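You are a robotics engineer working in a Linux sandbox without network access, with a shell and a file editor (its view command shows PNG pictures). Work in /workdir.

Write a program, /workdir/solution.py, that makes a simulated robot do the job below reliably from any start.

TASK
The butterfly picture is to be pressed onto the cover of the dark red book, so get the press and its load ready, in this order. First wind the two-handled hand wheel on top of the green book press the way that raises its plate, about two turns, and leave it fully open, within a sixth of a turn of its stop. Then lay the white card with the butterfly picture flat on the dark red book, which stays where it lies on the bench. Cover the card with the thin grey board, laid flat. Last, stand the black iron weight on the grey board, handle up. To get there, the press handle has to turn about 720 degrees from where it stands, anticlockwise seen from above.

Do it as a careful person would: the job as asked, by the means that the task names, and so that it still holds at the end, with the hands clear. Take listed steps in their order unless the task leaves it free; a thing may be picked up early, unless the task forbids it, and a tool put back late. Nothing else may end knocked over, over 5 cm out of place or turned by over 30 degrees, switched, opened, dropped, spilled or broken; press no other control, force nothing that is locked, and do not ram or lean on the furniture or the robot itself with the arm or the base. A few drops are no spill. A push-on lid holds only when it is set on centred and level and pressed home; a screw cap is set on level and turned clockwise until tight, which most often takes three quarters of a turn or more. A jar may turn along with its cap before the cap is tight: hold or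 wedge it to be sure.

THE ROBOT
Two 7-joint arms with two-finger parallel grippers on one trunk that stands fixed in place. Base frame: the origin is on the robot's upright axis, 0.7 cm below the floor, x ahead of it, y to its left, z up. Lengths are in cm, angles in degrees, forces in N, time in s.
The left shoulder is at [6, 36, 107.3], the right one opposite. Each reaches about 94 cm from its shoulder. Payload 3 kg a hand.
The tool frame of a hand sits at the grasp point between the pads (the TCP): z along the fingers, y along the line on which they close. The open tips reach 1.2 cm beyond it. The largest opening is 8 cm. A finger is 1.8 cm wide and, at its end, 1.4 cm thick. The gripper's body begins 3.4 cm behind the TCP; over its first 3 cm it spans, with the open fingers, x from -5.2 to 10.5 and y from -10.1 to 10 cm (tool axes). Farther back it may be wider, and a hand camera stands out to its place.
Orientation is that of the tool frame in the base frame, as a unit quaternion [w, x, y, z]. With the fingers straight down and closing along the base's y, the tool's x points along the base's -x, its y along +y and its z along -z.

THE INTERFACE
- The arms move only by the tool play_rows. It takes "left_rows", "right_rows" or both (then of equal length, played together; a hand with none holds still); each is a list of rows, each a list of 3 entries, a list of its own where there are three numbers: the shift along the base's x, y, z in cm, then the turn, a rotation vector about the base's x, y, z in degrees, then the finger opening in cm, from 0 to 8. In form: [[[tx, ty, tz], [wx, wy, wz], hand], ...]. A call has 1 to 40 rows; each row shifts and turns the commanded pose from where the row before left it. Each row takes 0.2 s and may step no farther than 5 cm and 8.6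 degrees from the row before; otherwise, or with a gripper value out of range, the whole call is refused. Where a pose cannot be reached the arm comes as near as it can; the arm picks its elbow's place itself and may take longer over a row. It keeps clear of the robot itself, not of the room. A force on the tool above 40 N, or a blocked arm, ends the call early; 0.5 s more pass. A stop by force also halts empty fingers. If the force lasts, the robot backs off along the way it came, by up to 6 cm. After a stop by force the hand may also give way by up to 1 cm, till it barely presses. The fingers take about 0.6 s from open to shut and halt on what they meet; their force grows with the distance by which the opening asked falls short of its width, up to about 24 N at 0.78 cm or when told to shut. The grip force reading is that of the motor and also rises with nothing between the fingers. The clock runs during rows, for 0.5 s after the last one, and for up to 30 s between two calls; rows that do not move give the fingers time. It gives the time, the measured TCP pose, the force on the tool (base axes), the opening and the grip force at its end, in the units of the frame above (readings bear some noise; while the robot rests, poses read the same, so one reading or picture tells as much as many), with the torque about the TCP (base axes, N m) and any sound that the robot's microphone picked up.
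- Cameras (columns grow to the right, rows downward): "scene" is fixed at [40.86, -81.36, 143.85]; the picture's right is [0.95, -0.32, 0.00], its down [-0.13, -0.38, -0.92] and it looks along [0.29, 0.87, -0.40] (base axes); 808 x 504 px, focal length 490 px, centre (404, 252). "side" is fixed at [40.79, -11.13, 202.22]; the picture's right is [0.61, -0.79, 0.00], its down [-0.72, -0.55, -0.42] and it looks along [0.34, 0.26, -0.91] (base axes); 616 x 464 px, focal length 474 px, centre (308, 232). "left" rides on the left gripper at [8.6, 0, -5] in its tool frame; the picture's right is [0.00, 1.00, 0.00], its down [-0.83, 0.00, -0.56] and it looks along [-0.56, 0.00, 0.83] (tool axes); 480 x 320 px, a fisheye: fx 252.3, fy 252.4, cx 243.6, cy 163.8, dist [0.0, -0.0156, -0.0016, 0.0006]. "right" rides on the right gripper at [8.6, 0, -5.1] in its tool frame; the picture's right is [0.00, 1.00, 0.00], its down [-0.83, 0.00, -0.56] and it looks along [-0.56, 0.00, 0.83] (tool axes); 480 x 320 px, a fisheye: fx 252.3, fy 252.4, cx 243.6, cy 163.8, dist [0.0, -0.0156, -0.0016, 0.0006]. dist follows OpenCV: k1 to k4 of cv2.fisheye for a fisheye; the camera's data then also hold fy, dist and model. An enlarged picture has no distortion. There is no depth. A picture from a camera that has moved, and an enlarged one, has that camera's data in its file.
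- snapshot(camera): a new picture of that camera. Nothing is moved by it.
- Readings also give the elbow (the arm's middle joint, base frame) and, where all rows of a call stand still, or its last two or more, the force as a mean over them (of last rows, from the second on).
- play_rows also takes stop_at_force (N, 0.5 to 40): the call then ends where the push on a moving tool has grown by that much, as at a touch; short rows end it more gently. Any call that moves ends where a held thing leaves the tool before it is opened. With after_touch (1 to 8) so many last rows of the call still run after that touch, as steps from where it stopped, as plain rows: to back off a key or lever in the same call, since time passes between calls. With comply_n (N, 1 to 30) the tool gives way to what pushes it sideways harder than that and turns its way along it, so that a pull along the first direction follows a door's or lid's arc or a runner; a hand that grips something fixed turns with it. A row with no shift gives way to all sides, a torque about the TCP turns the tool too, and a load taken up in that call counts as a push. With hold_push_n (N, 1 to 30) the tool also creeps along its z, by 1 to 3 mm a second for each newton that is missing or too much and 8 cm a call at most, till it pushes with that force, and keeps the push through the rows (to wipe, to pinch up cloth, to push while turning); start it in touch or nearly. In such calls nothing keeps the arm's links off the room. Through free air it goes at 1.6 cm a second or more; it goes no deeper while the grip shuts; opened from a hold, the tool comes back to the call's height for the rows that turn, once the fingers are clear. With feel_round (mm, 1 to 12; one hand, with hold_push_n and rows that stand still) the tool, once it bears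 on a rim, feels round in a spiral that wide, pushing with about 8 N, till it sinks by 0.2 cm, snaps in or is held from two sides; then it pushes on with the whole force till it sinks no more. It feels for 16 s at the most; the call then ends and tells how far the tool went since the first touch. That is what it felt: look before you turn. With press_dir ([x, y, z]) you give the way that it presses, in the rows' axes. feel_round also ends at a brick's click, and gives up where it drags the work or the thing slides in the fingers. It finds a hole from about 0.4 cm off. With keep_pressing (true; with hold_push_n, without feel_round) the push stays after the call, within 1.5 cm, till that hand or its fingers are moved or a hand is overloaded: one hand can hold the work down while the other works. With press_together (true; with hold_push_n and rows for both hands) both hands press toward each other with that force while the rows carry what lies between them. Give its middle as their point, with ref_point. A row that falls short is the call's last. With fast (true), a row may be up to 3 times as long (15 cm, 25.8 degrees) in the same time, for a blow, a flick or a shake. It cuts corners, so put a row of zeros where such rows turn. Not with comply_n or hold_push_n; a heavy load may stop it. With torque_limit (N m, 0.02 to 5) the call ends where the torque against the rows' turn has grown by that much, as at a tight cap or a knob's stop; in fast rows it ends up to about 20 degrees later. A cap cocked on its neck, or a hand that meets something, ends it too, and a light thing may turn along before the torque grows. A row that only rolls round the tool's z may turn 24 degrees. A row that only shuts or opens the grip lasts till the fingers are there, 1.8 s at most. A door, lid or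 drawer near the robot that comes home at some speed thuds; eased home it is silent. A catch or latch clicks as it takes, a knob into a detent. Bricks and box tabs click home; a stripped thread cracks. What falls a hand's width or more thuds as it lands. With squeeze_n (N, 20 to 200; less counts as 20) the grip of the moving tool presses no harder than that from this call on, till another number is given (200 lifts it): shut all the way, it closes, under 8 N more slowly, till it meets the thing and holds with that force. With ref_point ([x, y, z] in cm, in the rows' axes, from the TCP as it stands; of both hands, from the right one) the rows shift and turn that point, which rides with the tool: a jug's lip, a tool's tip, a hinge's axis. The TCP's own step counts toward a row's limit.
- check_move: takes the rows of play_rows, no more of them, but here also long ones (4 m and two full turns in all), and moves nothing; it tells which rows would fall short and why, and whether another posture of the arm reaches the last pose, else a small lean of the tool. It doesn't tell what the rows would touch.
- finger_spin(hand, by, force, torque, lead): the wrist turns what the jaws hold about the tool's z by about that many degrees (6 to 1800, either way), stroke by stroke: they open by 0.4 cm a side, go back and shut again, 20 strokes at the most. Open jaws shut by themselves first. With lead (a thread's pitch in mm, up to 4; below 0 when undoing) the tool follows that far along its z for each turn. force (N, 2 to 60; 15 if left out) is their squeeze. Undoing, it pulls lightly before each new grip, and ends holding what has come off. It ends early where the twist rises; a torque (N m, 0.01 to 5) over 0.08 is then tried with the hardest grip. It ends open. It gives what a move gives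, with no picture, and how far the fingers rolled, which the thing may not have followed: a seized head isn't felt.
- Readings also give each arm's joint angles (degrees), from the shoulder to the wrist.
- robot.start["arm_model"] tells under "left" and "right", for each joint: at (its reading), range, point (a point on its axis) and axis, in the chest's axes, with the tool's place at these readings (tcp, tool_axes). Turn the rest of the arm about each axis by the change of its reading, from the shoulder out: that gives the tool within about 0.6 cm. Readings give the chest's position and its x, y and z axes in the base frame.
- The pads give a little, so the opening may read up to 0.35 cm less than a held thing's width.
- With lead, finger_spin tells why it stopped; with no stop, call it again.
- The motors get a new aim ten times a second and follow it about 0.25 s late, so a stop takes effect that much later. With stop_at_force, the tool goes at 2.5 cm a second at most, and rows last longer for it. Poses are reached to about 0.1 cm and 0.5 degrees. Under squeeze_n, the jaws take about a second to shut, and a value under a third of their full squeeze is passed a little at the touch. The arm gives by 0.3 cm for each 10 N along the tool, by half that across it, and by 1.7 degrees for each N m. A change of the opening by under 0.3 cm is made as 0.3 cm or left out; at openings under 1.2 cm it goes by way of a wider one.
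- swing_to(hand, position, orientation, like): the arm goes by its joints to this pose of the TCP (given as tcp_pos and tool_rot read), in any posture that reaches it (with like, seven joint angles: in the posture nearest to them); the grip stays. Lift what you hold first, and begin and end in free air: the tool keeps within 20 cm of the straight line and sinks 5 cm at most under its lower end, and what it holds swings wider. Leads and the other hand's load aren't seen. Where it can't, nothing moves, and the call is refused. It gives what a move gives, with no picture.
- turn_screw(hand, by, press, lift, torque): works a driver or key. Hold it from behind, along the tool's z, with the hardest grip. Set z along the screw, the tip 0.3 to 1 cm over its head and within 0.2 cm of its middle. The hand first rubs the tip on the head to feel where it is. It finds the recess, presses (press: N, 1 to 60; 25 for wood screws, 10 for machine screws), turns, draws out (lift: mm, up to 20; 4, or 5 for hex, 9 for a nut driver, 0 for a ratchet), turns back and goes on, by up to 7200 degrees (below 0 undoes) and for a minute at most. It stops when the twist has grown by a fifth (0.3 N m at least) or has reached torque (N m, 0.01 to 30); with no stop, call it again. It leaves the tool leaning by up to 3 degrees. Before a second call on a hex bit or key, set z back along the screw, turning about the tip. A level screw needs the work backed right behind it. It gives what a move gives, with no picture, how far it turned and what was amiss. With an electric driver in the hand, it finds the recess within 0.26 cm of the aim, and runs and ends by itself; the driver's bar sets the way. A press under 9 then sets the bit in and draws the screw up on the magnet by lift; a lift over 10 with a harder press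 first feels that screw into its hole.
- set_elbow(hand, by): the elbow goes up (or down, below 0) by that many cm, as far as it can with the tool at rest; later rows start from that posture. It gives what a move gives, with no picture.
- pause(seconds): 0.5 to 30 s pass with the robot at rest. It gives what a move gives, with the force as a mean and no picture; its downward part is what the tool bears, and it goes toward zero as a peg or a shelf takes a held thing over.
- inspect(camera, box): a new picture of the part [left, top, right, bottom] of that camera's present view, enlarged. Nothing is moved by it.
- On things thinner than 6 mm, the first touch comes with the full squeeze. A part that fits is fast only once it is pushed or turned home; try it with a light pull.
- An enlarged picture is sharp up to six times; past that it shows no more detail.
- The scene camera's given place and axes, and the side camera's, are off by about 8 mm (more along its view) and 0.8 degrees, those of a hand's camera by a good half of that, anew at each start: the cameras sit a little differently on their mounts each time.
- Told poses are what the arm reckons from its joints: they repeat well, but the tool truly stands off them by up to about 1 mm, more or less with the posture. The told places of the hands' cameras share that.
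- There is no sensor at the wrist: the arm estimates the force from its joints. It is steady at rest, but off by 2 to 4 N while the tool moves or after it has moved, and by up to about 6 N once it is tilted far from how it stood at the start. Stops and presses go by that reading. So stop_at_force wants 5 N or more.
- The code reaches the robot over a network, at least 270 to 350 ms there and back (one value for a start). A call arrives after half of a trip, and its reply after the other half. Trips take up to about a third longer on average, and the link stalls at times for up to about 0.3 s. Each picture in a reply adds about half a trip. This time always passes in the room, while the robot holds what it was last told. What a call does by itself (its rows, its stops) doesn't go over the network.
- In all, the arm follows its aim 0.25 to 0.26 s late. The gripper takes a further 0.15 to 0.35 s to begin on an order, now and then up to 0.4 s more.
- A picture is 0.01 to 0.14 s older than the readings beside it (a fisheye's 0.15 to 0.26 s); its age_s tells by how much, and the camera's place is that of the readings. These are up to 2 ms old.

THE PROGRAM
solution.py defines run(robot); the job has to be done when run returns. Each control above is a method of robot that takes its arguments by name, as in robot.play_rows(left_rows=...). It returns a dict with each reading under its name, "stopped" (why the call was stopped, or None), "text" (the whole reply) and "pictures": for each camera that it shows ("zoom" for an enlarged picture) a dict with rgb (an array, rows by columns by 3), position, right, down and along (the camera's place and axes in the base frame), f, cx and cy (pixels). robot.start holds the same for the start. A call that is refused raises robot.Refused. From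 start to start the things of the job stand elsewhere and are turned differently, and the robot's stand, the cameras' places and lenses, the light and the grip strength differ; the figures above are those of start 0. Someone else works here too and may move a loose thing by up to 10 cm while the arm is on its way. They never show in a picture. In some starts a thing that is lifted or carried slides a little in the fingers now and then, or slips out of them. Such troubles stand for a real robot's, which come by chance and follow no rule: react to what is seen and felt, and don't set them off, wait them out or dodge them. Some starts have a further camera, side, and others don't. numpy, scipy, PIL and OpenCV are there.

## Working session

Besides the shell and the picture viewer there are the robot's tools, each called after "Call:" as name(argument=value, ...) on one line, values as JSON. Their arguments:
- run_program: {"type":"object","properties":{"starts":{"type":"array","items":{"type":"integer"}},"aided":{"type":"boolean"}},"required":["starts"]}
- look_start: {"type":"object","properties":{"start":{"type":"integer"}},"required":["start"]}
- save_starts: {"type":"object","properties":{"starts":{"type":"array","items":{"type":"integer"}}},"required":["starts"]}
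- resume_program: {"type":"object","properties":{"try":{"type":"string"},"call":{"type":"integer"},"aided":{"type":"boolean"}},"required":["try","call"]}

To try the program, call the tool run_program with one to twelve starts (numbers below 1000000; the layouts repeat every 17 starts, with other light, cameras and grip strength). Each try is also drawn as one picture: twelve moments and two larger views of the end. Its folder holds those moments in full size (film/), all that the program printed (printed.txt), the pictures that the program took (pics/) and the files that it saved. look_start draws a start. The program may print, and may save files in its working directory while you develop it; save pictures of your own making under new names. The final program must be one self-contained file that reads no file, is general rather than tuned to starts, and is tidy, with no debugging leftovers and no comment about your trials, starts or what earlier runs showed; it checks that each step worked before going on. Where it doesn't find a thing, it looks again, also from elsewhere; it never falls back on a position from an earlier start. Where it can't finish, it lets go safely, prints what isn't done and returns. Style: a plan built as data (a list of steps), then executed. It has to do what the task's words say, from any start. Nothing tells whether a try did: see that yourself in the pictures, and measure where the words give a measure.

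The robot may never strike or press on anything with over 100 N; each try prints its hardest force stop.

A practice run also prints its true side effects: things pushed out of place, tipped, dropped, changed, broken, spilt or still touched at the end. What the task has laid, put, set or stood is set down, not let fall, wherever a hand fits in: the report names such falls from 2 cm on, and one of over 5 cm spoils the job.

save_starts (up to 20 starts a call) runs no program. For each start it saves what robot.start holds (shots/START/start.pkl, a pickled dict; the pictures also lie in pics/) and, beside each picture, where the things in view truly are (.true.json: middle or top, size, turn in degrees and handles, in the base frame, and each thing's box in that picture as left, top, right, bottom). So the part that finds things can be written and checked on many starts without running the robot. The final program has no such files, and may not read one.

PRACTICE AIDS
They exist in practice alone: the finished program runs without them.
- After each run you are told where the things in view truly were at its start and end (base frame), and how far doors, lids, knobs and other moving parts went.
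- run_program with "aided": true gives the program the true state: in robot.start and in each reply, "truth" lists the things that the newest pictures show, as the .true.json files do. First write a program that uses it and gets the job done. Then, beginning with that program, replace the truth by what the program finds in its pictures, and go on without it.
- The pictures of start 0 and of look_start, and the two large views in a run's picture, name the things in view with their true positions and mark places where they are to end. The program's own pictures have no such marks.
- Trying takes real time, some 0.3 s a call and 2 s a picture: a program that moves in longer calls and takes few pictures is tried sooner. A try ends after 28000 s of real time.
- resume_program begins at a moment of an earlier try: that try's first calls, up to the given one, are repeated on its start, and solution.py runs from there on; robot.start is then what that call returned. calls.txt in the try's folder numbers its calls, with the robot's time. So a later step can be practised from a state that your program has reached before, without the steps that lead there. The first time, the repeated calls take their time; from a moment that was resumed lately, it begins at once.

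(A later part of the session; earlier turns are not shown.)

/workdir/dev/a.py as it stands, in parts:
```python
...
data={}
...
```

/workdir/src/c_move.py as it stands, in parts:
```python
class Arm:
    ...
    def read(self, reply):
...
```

```bash
cd /workdir; cat dev/util.py dev/kin.py dev/feas.py dev/mont.py; cat solution.py; ls runs | tail -30
```

```text
import json, pickle, glob, numpy as np, cv2
from PIL import Image
def truth(i):
    th={}
    for f in glob.glob(f'/workdir/shots/{i}/pics/*.true.json'):
        for t in json.load(open(f))['things']: th[t['name']]=t
    return {k:th.get(n) for k,n in dict(wheel='press handle',card='mounted butterfly drawing',book='red book',board='cover board',weight='iron weight').items()}
def start(i): return pickle.load(open(f'/workdir/shots/{i}/start.pkl','rb'))
def loadpic(path):
    d=json.load(open(path.replace('.png','.json')))
    d={k:(np.array(v) if isinstance(v,list) else v) for k,v in d.items()}
    d['rgb']=np.array(Image.open(path).convert('RGB')); return d
def project(p,X):
    d=np.asarray(X,float)-p['position']
    x,y,z=d@p['right'],d@p['down'],d@p['along']
    if p.get('model')=='fisheye':
        r=np.hypot(x,y); th=np.arctan2(r,z); k=p['dist']
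        td=th*(1+k[0]*th**2+k[1]*th**4+k[2]*th**6+k[3]*th**8)/np.maximum(r,1e-9)
        return np.stack([p['cx']+p['f']*x*td,p['cy']+p['fy']*y*td],-1)
    z=np.maximum(z,1e-3)
    return np.stack([p['cx']+p['f']*x/z,p['cy']+p.get('fy',p['f'])*y/z],-1)
def pressframe(T):
    w=T['wheel']; c=np.array(w['pivot']); h=np.array(w['handles']); v=h[0]-h[1]; v[2]=0; v/=np.linalg.norm(v)
    u=np.array([v[1],-v[0],0]); o=np.array([c[0],c[1],T['book']['foot_top_z'][0]])
    return o,u,v
def ortho(p,o,a,b,ra,rb,res):
    A,B=np.meshgrid(np.arange(ra[0],ra[1],res),np.arange(rb[0],rb[1],res))
    X=o+A[...,None]*a+B[...,None]*b
    uv=project(p,X).astype(np.float32)
    return cv2.remap(p['rgb'],uv[...,0],uv[...,1],cv2.INTER_LINEAR)
def gam(im,g=0.7): return (255*(im/255.)**g).astype(np.uint8)
def grid(im,ra,rb,res,step=10):
    im=im.copy()
    for a in range(int(np.ceil(ra[0]/step))*step,int(ra[1]),step):
        x=int(round((a-ra[0])/res)); cv2.line(im,(x,0),(x,im.shape[0]),(0,255,255),1); cv2.putText(im,str(a),(x+2,10),0,0.35,(255,255,0))
    for b in range(int(np.ceil(rb[0]/step))*step,int(rb[1]),step):
        y=int(round((b-rb[0])/res)); cv2.line(im,(0,y),(im.shape[1],y),(0,255,255),1); cv2.putText(im,str(b),(2,y-2),0,0.35,(255,255,0))
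    return im
def tile(ims,n,path):
    h=max(i.shape[0] for i in ims); w=max(i.shape[1] for i in ims)
    out=np.zeros((h*((len(ims)+n-1)//n),w*n,3),np.uint8)
    for k,i in enumerate(ims): out[k//n*h:k//n*h+i.shape[0],k%n*w:k%n*w+i.shape[1]]=i
    Image.fromarray(out).save(path)
import numpy as np
from scipy.spatial.transform import Rotation as Rot
UP=np.array([0,0,1.])
def unit(v):
    v=np.asarray(v,float); return v/np.linalg.norm(v,axis=-1,keepdims=True)
def heading(a): return np.array([np.cos(a),np.sin(a),0.])
def rotvec(v): return Rot.from_rotvec(v).as_matrix()
def quat2R(q): return Rot.from_quat([q[1],q[2],q[3],q[0]]).as_matrix()
def R2quat(R):
    x,y,z,w=Rot.from_matrix(R).as_quat(); return [float(w),float(x),float(y),float(z)]
def tool(z,y):
    z=unit(z); y=unit(y-z*(y@z)); return np.stack([np.cross(y,z),y,z],1)
def aim(yaw,pitch): return heading(yaw)*np.cos(pitch)-UP*np.sin(pitch)
class Chain:
    def __init__(s,m,chest,axes):
        A=np.array(axes,float).T; c=np.array(chest,float)
        s.at=np.radians(m['at']); s.lo,s.hi=np.radians(m['range']).T
        s.point=np.array(m['point'])@A.T+c; s.axis=unit(np.array(m['axis'])@A.T)
        s.tcp=A@np.array(m['tcp'])+c; s.R=Rot.from_matrix(A@np.array(m['tool_axes']).T).as_matrix()
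        s.K=np.array([np.cross(np.eye(3),a) for a in s.axis]); s.K2=s.K@s.K
    def fk(s,q):
        q=np.atleast_2d(q); n=len(q); d=q-s.at
        R=np.broadcast_to(np.eye(3),(n,3,3)); t=np.zeros((n,3)); P=np.empty((n,7,3)); A=np.empty((n,7,3))
        for j in range(7):
            P[:,j]=R@s.point[j]+t; A[:,j]=R@s.axis[j]
            R=R@(np.eye(3)+np.sin(d[:,j,None,None])*s.K[j]+(1-np.cos(d[:,j,None,None]))*s.K2[j])
            t=P[:,j]-R@s.point[j]
        return R@s.tcp+t,R@s.R,P,A
    def jac(s,p,P,A):
        return np.concatenate([np.cross(A,p[:,None]-P)/30,A],2).transpose(0,2,1)
    def ik(s,p,R,q,iters=40,margin=0.03):
        q=np.array(np.atleast_2d(q),float)
        for _ in range(iters):
            pc,Rc,P,A=s.fk(q)
            e=np.concatenate([(p-pc)/30,Rot.from_matrix(R@Rc.transpose(0,2,1)).as_rotvec()],1)
            if np.abs(e).max()<2e-4: break
            J=s.jac(pc,P,A); lam=(1e-4+0.05*np.sum(e*e,1))[:,None,None]*np.eye(6)
            for k in range(2):
                dq=(J.transpose(0,2,1)@np.linalg.solve(J@J.transpose(0,2,1)+lam,e[...,None]))[...,0]
                blocked=((q<=s.lo+margin)&(dq<0))|((q>=s.hi-margin)&(dq>0))
                if not blocked.any(): break
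                J=J*~blocked[:,None,:]
            dq/=np.maximum(1,np.abs(dq).max(1,keepdims=True)/0.4)
            q=np.clip(q+dq,s.lo+margin,s.hi-margin)
        pc,Rc,_,_=s.fk(q)
        err=np.linalg.norm(p-pc,axis=1)+30*Rot.from_matrix(R@Rc.transpose(0,2,1)).magnitude()
        return q,err
class Hand:
    def __init__(s,robot,name,model):
        s.robot,s.name=robot,name; r=robot.start
        s.ch=Chain(model[name],r['chest position'],r['chest axes'])
        s.read(r); s.cp,s.cR,s.cw=s.p.copy(),s.R.copy(),s.w; s.log=[]
    def read(s,r):
        n=s.name; s.r=r; s.p=np.array(r[n+'_tcp_pos']); s.R=quat2R(r[n+'_tool_rot']); s.w=r[n+'_width']
        s.q=np.radians(r[n+'_joint angles']); s.F=np.array(r[n+'_wrist_force'])
    def say(s,tag):
        print(tag,'t',s.r['t'],'p',s.p,'dp',np.round(s.p-s.cp,2),'dR %.1f'%np.degrees(Rot.from_matrix(s.R@s.cR.T).magnitude()),'w',s.w,s.r[s.name+'_gripper_force'],'F',s.F,'q',np.degrees(s.q).round(0),(s.r['stopped'] or '')[:90],[l for l in s.r['text'].split('\n') if not l.startswith(('left','right','chest','t:','stop'))] or '')
    def path(s,pts,step=4.,ang=7.,tag='',**kw):
        rows=[]; p,R,w=s.cp,s.cR,s.cw
        for P,Q,W in pts:
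            P=p if P is None else np.array(P,float); Q=R if Q is None else Q; W=w if W is None else W
            rv=np.degrees(Rot.from_matrix(Q@R.T).as_rotvec())
            n=int(max(1,np.ceil(np.linalg.norm(P-p)/step-1e-6),np.ceil(np.linalg.norm(rv)/ang-1e-6)))
            rows+=[[((P-p)/n).tolist(),(rv/n).tolist(),float(w+(W-w)*(k+1)/n)] for k in range(n)]
            p,R,w=P,Q,W
        s.cp,s.cR,s.cw=p,R,w
        for k in range(0,len(rows),40):
            r=s.robot.play_rows(**{s.name+'_rows':rows[k:k+40]},**kw); s.read(r); s.log.append((s.p,s.R,s.q))
            if r['stopped']: break
        if tag is not None: s.say(tag)
        if r['stopped'] or 'hold_push_n' in kw or 'comply_n' in kw: s.cp,s.cR=s.p.copy(),s.R.copy()
        return r
    def go(s,p=None,R=None,w=None,**kw): return s.path([(p,R,w)],**kw)
    def swing(s,p,R,like=None,tag='swing'):
        kw={} if like is None else dict(like=np.degrees(like).tolist())
        r=s.robot.swing_to(hand=s.name,position=list(map(float,p)),orientation=R2quat(R),**kw)
        s.read(r); s.cp,s.cR=np.array(p,float),R; s.say(tag); return r
def things(r):
    names={'press handle':'wheel','mounted butterfly drawing':'card','red book':'book','cover board':'board','iron weight':'weight'}
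    return {names[t['name']]:t for t in r['truth'] if t['name'] in names}
def pressframe(T):
    w=T['wheel']; c=np.array(w['pivot']); h=np.array(w['handles']); v=h[0]-h[1]; v[2]=0; v/=np.linalg.norm(v)
    return np.array([c[0],c[1],T['book']['foot_top_z'][0]]),np.array([v[1],-v[0],0]),v
def zoom(robot,cam,pic,X,size):
    from util import project
    c=project(pic,X); h=size/2*pic['f']/np.linalg.norm(X-pic['position'])
    H,W=pic['rgb'].shape[:2]
    return robot.inspect(camera=cam,box=[int(np.clip(v,0,m)) for v,m in zip([c[0]-h,c[1]-h,c[0]+h,c[1]+h],[W,H,W,H])])
import sys,time
exec(open('/workdir/src/a_head.py').read()+open('/workdir/src/b_arm.py').read())
from util import truth,start,pressframe
def setup(i):
    T=truth(i); S=start(i); o,u,v=pressframe(T)
    B=Box(o,bearing(u),(0,0,0))
    th={k:Box(np.array(T[k]['centre'][:2]+[o[2]]),T[k]['yaw']*DEG+(np.pi/2 if k in('book','board') else 0),SIZES[k]) for k in ('card','book','board','weight')}
    fixed=[B.part((-25,30),(-150,27),(-80,0)),B.part((-31.5,-25),(-150,14),(-20,-4)),B.part((-35,-25),(-150,-7),(-14,-9)),B.part((-200,40),(28,40),(-80,150)),B.part((30,40),(-200,40),(-80,150)),
      B.part((-12.5,12.5),(-20.5,20.5),(0,3.5)),B.part((-12,12),(-15.5,15.5),(0,12)),B.part((-3,3),(-20,20),(0,25)),B.part((-4,4),(-15,15),(25,41))]
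    ch={n:Chain(S['arm_model'][n],np.array(S['chest position']),S['chest axes']) for n in ('left','right')}
    return B,th,fixed,ch
def held(far,yaw,length,tilt,pitch,gap,roll,skew,depth=2.0):
    normal=slope(yaw,pitch-np.pi/2); z=turning(normal*skew)@slope(yaw,pitch)
    return Pose(far-slope(yaw,tilt)*length+normal*gap/2+z*(depth-TIP),tool_axes(z,normal*roll),gap)
if __name__=='__main__':
  for i in map(int,sys.argv[1:]):
    B,th,fixed,ch=setup(i); boxes=fixed+[th['book'],replace(th['weight'],size=(10,5,7.7))]
    other=(np.array([[0,0,500.]]),np.array([1.]))
    for name in ('card','board'):
        t0=time.time(); res=[]
        v0=B.local(th[name].foot)[1]
        for arm,long_,roll,skew,dy in product(('left','right'),(1,),(1,-1),(0,-25,25),(0,-20,20)):
            L=SIZES[name][1-long_]; yaw=B.yaw+dy*DEG
            near=B.world([-28.7,v0,0]); far=near+heading(yaw)*L
            f=lambda tilt,gap:held(far,yaw,L,tilt*DEG,30*DEG,gap,roll,skew*DEG)
            e=f(0,4).shifted(-0.6*UP)
            poses=[e.shifted(-3*heading(yaw)+10*UP),e.shifted(-3*heading(yaw)),e,f(15,2),f(30,0),f(30,0).shifted(UP*4.5)]
            ya=B.yaw+wrap(th['book'].yaw-B.yaw,np.pi/2); far=th['book'].top+heading(ya)*L/2
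            g=lambda tilt,gap:held(far,ya,L,tilt*DEG,30*DEG,gap,roll,skew*DEG)
            poses+=[g(30,0).shifted(UP),g(8,8),g(8,8).shifted(-3*heading(ya))]
            q=ch[arm].postures(poses[0])
            if len(q):
                ease,_=ch[arm].follow(poses,q,boxes,other); k=ease.argmax()
                if ease[k]>0: res.append((round(ease[k],2),arm,roll,skew,dy,np.degrees(q[k]).round(0).astype(int).tolist()))
        res.sort(reverse=True)
        print(i,name,len(res),'%.0fs'%(time.time()-t0),*res[:1],'| plain',*[r for r in res if r[3]==0 and r[4]==0][:1])
import sys,glob,numpy as np
from PIL import Image
# usage: mont.py size ncol files...
sz=int(sys.argv[1]); n=int(sys.argv[2]); fs=sys.argv[3:]
ims=[]
for f in fs:
    a=Image.open(f).convert('RGB'); s=sz/a.width; ims.append(a.resize((sz,int(a.height*s)),Image.LANCZOS))
h=max(a.height for a in ims)
im=Image.new('RGB',(sz*min(n,len(ims)),h*((len(ims)+n-1)//n)))
for k,a in enumerate(ims): im.paste(a,(k%n*sz,k//n*h))
im.point(lambda v:int(255*(v/255)**0.75)).save('/workdir/pics/m.png')
import sys; sys.path.insert(0,'/workdir/dev')
exec(''.join(open('/workdir/src/'+f).read() for f in ('a_head.py','b_arm.py','c_move.py')))
from kin import things,pressframe,zoom
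from feas import held
np.set_printoptions(precision=2,suppress=True)
def run(robot):
    import pickle; S=robot.start; S0=pickle.load(open('/workdir/shots/3/start.pkl','rb')); [S.setdefault(k,S0[k]) for k in S0]; S.update({k:v for k,v in robot.pause(seconds=0.5).items() if k.startswith(('left','right'))}); A=Arm(robot,'right'); O=Arm(robot,'left'); from util import truth; T=truth(3); o,u,v=pressframe(T)
    B=Box(o,bearing(u),(0,0,0))
    th={k:Box(np.array(T[k]['centre'][:2]+[o[2]]),T[k]['yaw']*DEG+(np.pi/2 if k in('book','board') else 0),SIZES[k]) for k in ('card','book','board','weight')}
    fixed=[B.part((-25,30),(-150,27),(-80,0)),B.part((-31.5,-25),(-150,14),(-20,-4)),B.part((-35,-25),(-150,-7),(-14,-9)),B.part((-200,40),(28,40),(-80,150)),B.part((30,40),(-200,40),(-80,150)),
      B.part((-12.5,12.5),(-20.5,20.5),(0,3.5)),B.part((-12,12),(-15.5,15.5),(0,12)),B.part((-3,3),(-20,20),(0,25)),B.part((-4,4),(-15,15),(25,41))]
    boxes=fixed+[th['book'],replace(th['weight'],size=(10,5,7.7))]
    def look(tag=''):
        t=things(robot.snapshot(camera='scene')); t.update(things(robot.snapshot(camera='side')))
        for k in ('card','board','book'):
            if k in t: th[k]=Box(np.array(t[k]['centre'][:2]+[t[k]['foot_top_z'][0]]),t[k]['yaw']*DEG+(np.pi/2 if k in('book','board') else 0),SIZES[k])
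        print(tag,*[(k,B.local(th[k].foot),round(wrap(th[k].yaw-B.yaw,np.pi)/DEG),t[k]['tilt']) for k in ('card','board') if k in t])
    def reach(opts):
        best=(0,)
        for poses in opts:
            q=A.chain.postures(poses[0])
            if not len(q): continue
            e,_=A.chain.follow(poses,q,boxes,O.bulk()); e=e-0.02*np.abs(q-A.q).max(1)
            if e.max()>best[0]: best=(e.max(),q[e.argmax()],poses)
        t0=robot.pause(seconds=0.5)['t']; q0=A.q
        A.swing(best[1]); print('swing %.2f'%best[0],'dq %.0f'%(np.abs(best[1]-q0).max()/DEG),'err %.1f'%(np.abs(best[1]-A.q).max()/DEG),'t %.1f'%(robot.pause(seconds=0.5)['t']-t0))
        return best[2]
    def drag(name,move,turn,push=6,gap=6.5,off=0,yaw=0,pitch=90):
        b=th[name]; R=leaning(B.yaw+yaw*DEG-turn/2,pitch*DEG); P=Pose(b.top+u*off+UP*TIP,R,gap)
        Q=Pose(b.top+move+turning(UP*turn)@(P.p-b.top),turning(UP*turn)@R,gap)
        reach([[P.shifted(UP*12),P,Q,Q.shifted(UP*12)]])
        A.move(P.shifted(UP*1.2)); A.move(P.shifted(-UP),step=0.25,stop_at_force=6)
        dz=UP*(A.pose.p[2]-P.p[2]); A.move(A.pose,A.pose,A.pose,Q.shifted(dz),step=0.5,turn=3*DEG,hold_push_n=push,press_dir=[0,0,-1]); F=A.force
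        A.move(A.pose.shifted(UP*14)); look('drag %s %s %.0f push %d F %s:'%(name,move@B.axes.T,turn/DEG,push,F))
    O.move(Pose(np.array([35,32,130.]),O.pose.R,8))
    look()
    #,45*DEG,off=0,push=10); drag('board',u*0,-wrap(th['board'].yaw-B.yaw,np.pi),gap=6.5,push=10)
    for name,pitch in (('board',35),):
        b=th[name]; k=int(abs(wrap(b.yaw-B.yaw,np.pi))>np.pi/4); L=b.size[k]
        #(B.local(b.foot)[0]-L/2+28.7),0,off=1.5,pitch=85)
        b=th[name]; yaw=B.yaw+wrap(b.yaw-B.yaw,np.pi/2); far=b.foot+heading(yaw)*L/2+UP*b.size[2]/2
        base=th['book'] if name=='card' else th['card']; ya=B.yaw+wrap(base.yaw-B.yaw,np.pi/2); far2=base.top+heading(ya)*L/2+UP*b.size[2]/2
        def seq(roll,sk):
            f=lambda tilt,gap:held(far,yaw,L,tilt*DEG,30*DEG,gap,roll,sk*DEG)
            g=lambda tilt,gap:held(far2,ya,L,tilt*DEG,pitch*DEG,gap,roll,sk*DEG,1.7)
            e=f(0,4).shifted(-0.6*UP)
            low=[g(t,min(8,1.3+(pitch-t)*0.25)) for t in np.arange(pitch-2,0,-0.5)]; low=[p for p in low if finger_points(p)[:,2].min()>base.top[2]+0.25]
            return [e.shifted(-3*heading(yaw)+12*UP),e.shifted(-3*heading(yaw)),e,f(0,2.4),f(10,2),f(20,1.6),f(30,1.3),f(30,0),f(30,0).shifted(UP*5),g(pitch,0).shifted(UP*1.5),g(pitch,0)]+low[::4]+[low[-1],low[-1].shifted(-3*heading(ya)),low[-1].shifted(-3*heading(ya)+UP*12)]
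        s=reach([seq(r,k) for r in (1,-1) for k in (-25,25)]); print('hand room',hand_room(s,boxes,False))
        A.move(*s[1:3]); A.move(*s[3:7],step=0.6); A.set_gap(0); print(A.width,A.squeeze); A.move(*s[8:10],step=2); look('over'); A.move(s[10],step=0.5); print(A.force)
        A.move(*s[11:-2],step=0.5); look('low'); print(A.force); A.move(s[-2],step=0.4); A.move(s[-1]); look('laid, goal %s'%B.local(base.foot))
    for mv,turn,push in ((u*1.0,0,6),(v*1.0,0,5),(u*0,10*DEG,10),(-u*1.0,0,4)): drag('board',mv,turn,push,pitch=75)
002_start0
003_start0
005_start3
006_start3
007_start3
008_start3
009_start3
010_start3
```

```bash
cd /workdir; cat dev/a.py; ls shots/0 shots/0/pics; cat shots/0/pics/*left.json; cat shots/0/pics/*scene.true.json | head -150
```

```text
from feas import *
from util import project
import os
import matplotlib; matplotlib.use('Agg'); import matplotlib.pyplot as plt
ids=sorted(map(int,os.listdir('../shots')))
data={}
for i in ids:
    B,th,fixed,ch=setup(i); S=start(i)
    g=lambda a,b:np.array([(x,y,0) for x in np.linspace(-a,a,7) for y in np.linspace(-b,b,7)])
    pts={'wood':B.world(g(4,25)+[24,-15,0]),'press':B.world(g(2,12)+[-8,0,9]),'paper':B.world(g(8,6)+[-7,-70,0]),'floor':B.world(g(3,20)+[-50,-40,-82]),'wall':B.world(g(0,20)+[31,-30,20])}
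    for k,b in th.items(): pts[k]=b.world(g(b.size[0]*.35,b.size[1]*.35)+[0,0,b.size[2]])
    c=th['card']; pts['wing']=pts['card']; pts['card']=replace(c,size=(13,9,0.1)).outline()
    pts['brass']=B.world([(0,s*13.5,z) for s in (-1,1) for z in (32,33,34,35,36)])
    for cam in ('left','right'):
        p=S['pictures'][cam]; col={}
        for k,X in pts.items():
            uv=project(p,X).round().astype(int); ok=(uv[:,0]>=0)&(uv[:,0]<480)&(uv[:,1]>=0)&(uv[:,1]<320)
            if ok.mean()<0.5: continue
            v=np.log(p['rgb'][uv[ok,1],uv[ok,0]]+6.)
            if k=='wing': v=v[np.argsort(v[:,0]-v[:,2])[:6]]
            col[k]=np.median(v,0)
        for k,v in col.items(): data.setdefault(k,[]).append((v,col.get('wood',v*np.nan),col.get('card',v*np.nan)))
fig,ax=plt.subplots(2,2,figsize=(14,11))
for k,d in data.items():
    d=np.array(d)
    for r,v in enumerate((d[:,0],d[:,0]-d[:,2])):
        ax[r,0].plot(v[:,0]-v[:,1],v[:,1]-v[:,2],'.',label=k); ax[r,1].plot(v.mean(1),v[:,0]-v[:,2],'.')
ax[0,0].legend(); [a.grid() for a in ax.flat]; ax[0,0].set_title('raw R-G vs G-B'); ax[0,1].set_title('raw L vs R-B'); ax[1,0].set_title('rel. to card')
plt.tight_layout(); plt.savefig('../pics/m.png',dpi=90)
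shots/0:
pics
start.pkl

shots/0/pics:
000_left.json
000_left.png
000_left.true.json
000_right.json
000_right.png
000_right.true.json
000_scene.json
000_scene.png
000_scene.true.json
000_side.json
000_side.png
000_side.true.json
{"position": [37.9, 13.4, 137.11], "right": [-0.0009, 1.0, -0.0003], "down": [0.8272, 0.0009, 0.5618], "along": [0.5618, 0.0002, -0.8272], "f": 252.3, "cx": 243.6, "cy": 163.8, "fy": 252.4, "dist": [0.0, -0.0156, -0.0016, 0.0006], "model": "fisheye", "age_s": 0.203}{"time_s": 0.0, "things": [{"name": "press handle", "centre": [83.0, 26.0, 110.0], "handles": [[83.1, 39.5, 116.4], [83.0, 12.5, 116.4]], "moves": "turns", "axis": [0.0, 0.0, -1.0], "pivot": [83.0, 26.0, 112.2], "now": 720.0, "shut_open": [0.0, 2340.0], "box": [399, 142, 452, 250]}, {"name": "mounted butterfly drawing", "centre": [64.0, 18.7, 82.7], "size": [14.8, 10.5, 0.2], "yaw": 90.0, "tilt": 0, "foot_top_z": [82.7, 82.8], "box": [329, 297, 387, 334]}, {"name": "red book", "centre": [75.0, -2.3, 84.4], "size": [15.6, 21.8, 3.4], "yaw": 90.0, "tilt": 0, "foot_top_z": [82.7, 86.1], "box": [372, 315, 496, 388]}, {"name": "cover board", "centre": [66.7, -21.8, 82.8], "size": [11.0, 15.5, 0.2], "yaw": 156.0, "tilt": 0, "foot_top_z": [82.7, 82.9], "box": [394, 395, 463, 465]}, {"name": "iron weight", "centre": [80.7, -24.8, 86.5], "size": [10.0, 5.0, 7.7], "yaw": -134.0, "tilt": 0, "foot_top_z": [82.7, 90.3], "box": [489, 378, 532, 443]}]}
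```

View /workdir/start0/pics/000_side.png

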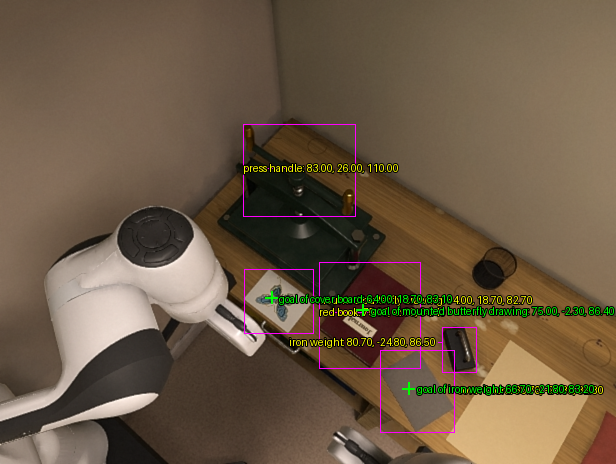

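View /workdir/start0/pics/000_scene.png

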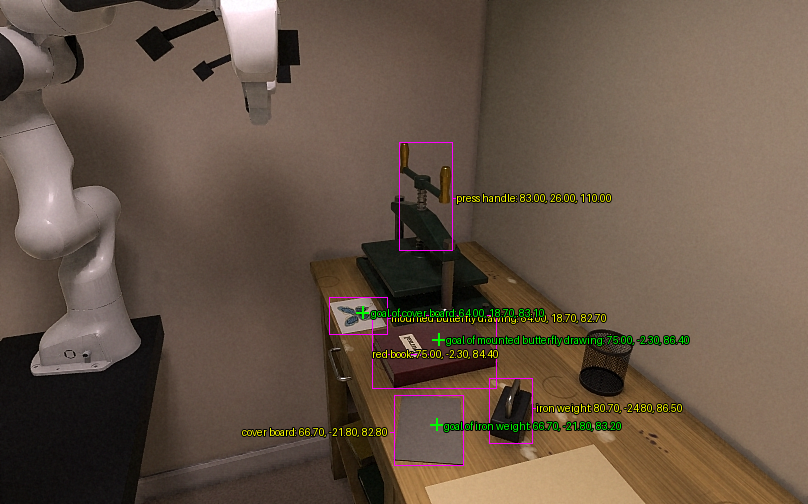

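```bash
cd /workdir; python dev/mont.py 480 4 $(for i in 0 1 2 7 8 9 13 14; do echo shots/$i/pics/000_left.png shots/$i/pics/000_right.png; done)
cd dev; python - <<'E'
src=open('a.py').read().split('fig,ax')[0].replace("import matplotlib; matplotlib.use('Agg'); import matplotlib.pyplot as plt","")
exec(src)
np.set_printoptions(precision=2,suppress=True,linewidth=200)
for k,d in data.items():
    d=np.array(d); v=d[:,0]; f=np.stack([v.mean(1),v[:,0]-v[:,1],v[:,1]-v[:,2]],1)
    v=d[:,0]-d[:,1]; g=np.stack([v.mean(1),v[:,0]-v[:,1],v[:,1]-v[:,2]],1)
    print('%-7s'%k,len(d),'raw L,RG,GB',*np.percentile(f,[3,50,97],axis=0).T,'| rel wood',*np.nanpercentile(g,[3,50,97],axis=0).T)
E
```

```text
wood    65 raw L,RG,GB [3.29 4.21 4.59] [-0.22  0.21  0.34] [0.17 0.37 0.6 ] | rel wood [0. 0. 0.] [0. 0. 0.] [0. 0. 0.]
press   64 raw L,RG,GB [3.17 3.41 3.75] [-0.34 -0.23 -0.12] [0.15 0.28 0.38] | rel wood [-1.12 -0.85  0.17] [-0.58 -0.44 -0.05] [-0.28 -0.1   0.07]
paper   66 raw L,RG,GB [5.02 5.19 5.45] [0.01 0.11 0.21] [0.19 0.32 0.44] | rel wood [0.74 0.91 1.94] [-0.22 -0.12  0.3 ] [-0.26 -0.08  0.11]
floor   44 raw L,RG,GB [4.42 4.62 5.07] [-0.03  0.1   0.22] [0.09 0.23 0.38] | rel wood [0.09 0.44 1.5 ] [-0.24 -0.11  0.32] [-0.37 -0.14  0.05]
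wall    65 raw L,RG,GB [4.34 4.67 4.96] [-0.03  0.11  0.23] [0.07 0.2  0.39] | rel wood [0.21 0.45 1.19] [-0.21 -0.11  0.3 ] [-0.38 -0.18  0.07]
card    66 raw L,RG,GB [4.84 5.17 5.42] [-0.03  0.05  0.18] [-0.01  0.1   0.19] | rel wood [0.47 0.9  1.69] [-0.27 -0.18  0.25] [-0.46 -0.29 -0.12]
book    66 raw L,RG,GB [3.28 3.87 4.17] [0.49 0.67 0.85] [-0.11  0.03  0.23] | rel wood [-0.95 -0.34  0.45] [0.27 0.5  0.89] [-0.53 -0.34 -0.12]
board   66 raw L,RG,GB [4.12 4.69 5.02] [-0.02  0.07  0.16] [0.02 0.14 0.24] | rel wood [-0.15  0.45  1.42] [-0.24 -0.16  0.27] [-0.42 -0.24 -0.09]
weight  66 raw L,RG,GB [3.23 3.56 3.99] [-0.02  0.09  0.22] [-0.    0.13  0.27] | rel wood [-1.1  -0.61  0.33] [-0.25 -0.13  0.31] [-0.46 -0.25 -0.03]
wing    66 raw L,RG,GB [4.08 4.48 4.83] [-0.36 -0.25 -0.12] [-0.15 -0.03  0.08] | rel wood [-0.18  0.26  1.07] [-0.59 -0.44 -0.04] [-0.62 -0.4  -0.26]
brass   60 raw L,RG,GB [3.28 3.7  4.36] [0.1  0.31 0.46] [0.26 1.   1.78] | rel wood [-0.99 -0.36  0.29] [-0.15  0.1   0.55] [-0.23  0.58  1.37]
```

View /workdir/pics/m.png

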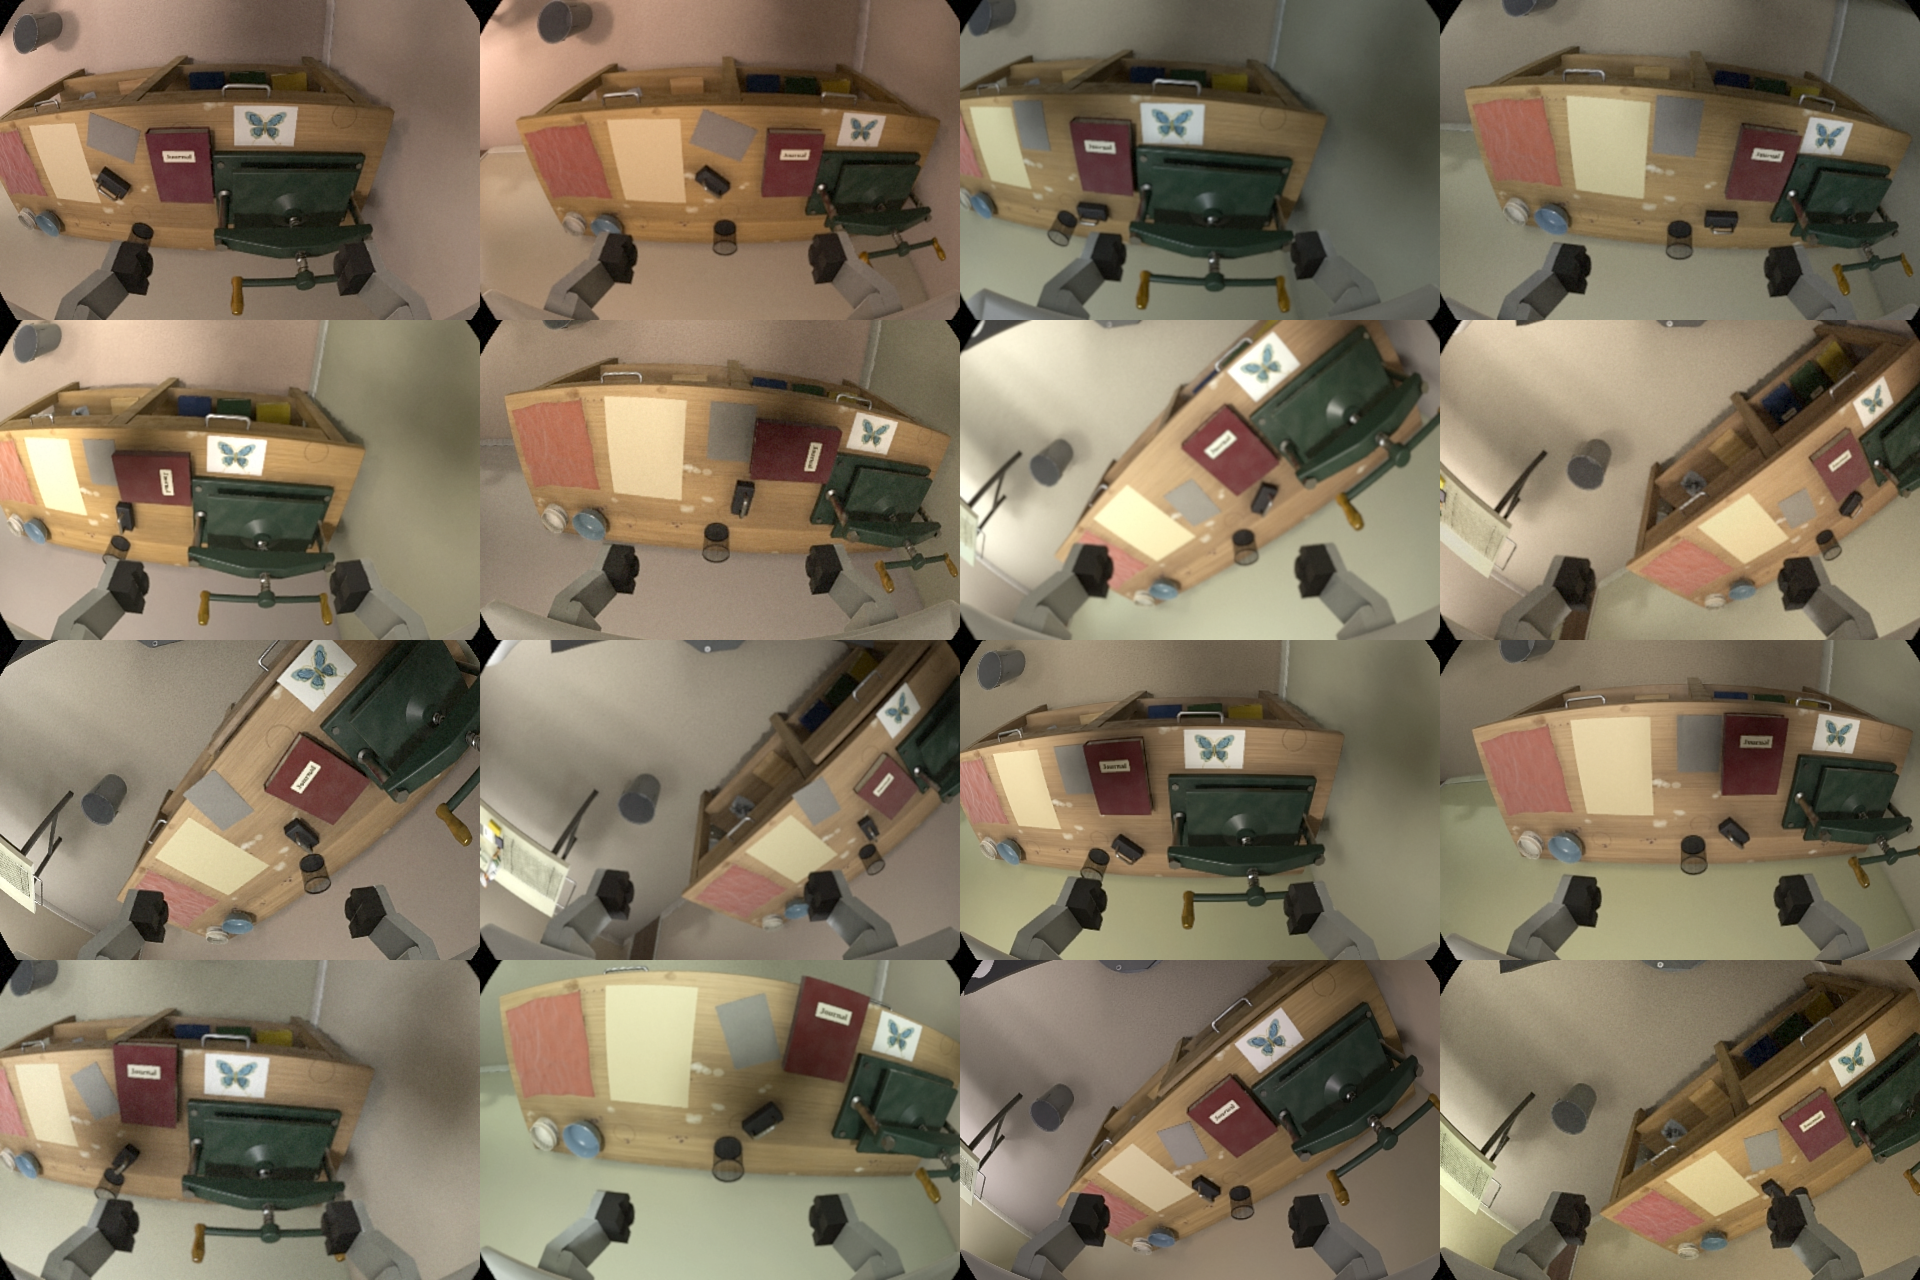

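```bash
cd /workdir; ls runs/002_start0/pics runs/003_start0/pics runs/005_start3/pics | grep png | tr '\n' ' '; python dev/mont.py 480 4 $(ls runs/002_start0/pics/*.png runs/003_start0/pics/*.png | grep -v -e scene -e side | head -16)
```

```text
000_left.png 000_right.png 000_scene.png 000_side.png 001_zoom.png 002_zoom.png 003_zoom.png 004_zoom.png 005_zoom.png 006_zoom.png 011_left.png 000_left.png 000_right.png 000_scene.png 000_side.png 010_left.png 011_zoom.png 014_zoom.png 017_zoom.png 019_zoom.png 022_zoom.png 024_zoom.png 026_zoom.png 029_zoom.png 031_zoom.png 033_zoom.png 000_left.png 000_right.png 000_scene.png 000_side.png 006_zoom.png 007_left.png 009_zoom.png 012_zoom.png 017_zoom.png 019_zoom.png 022_zoom.png 024_zoom.png 026_zoom.png 029_zoom.png 031_zoom.png 033_zoom.png 036_zoom.png 038_zoom.png 
```

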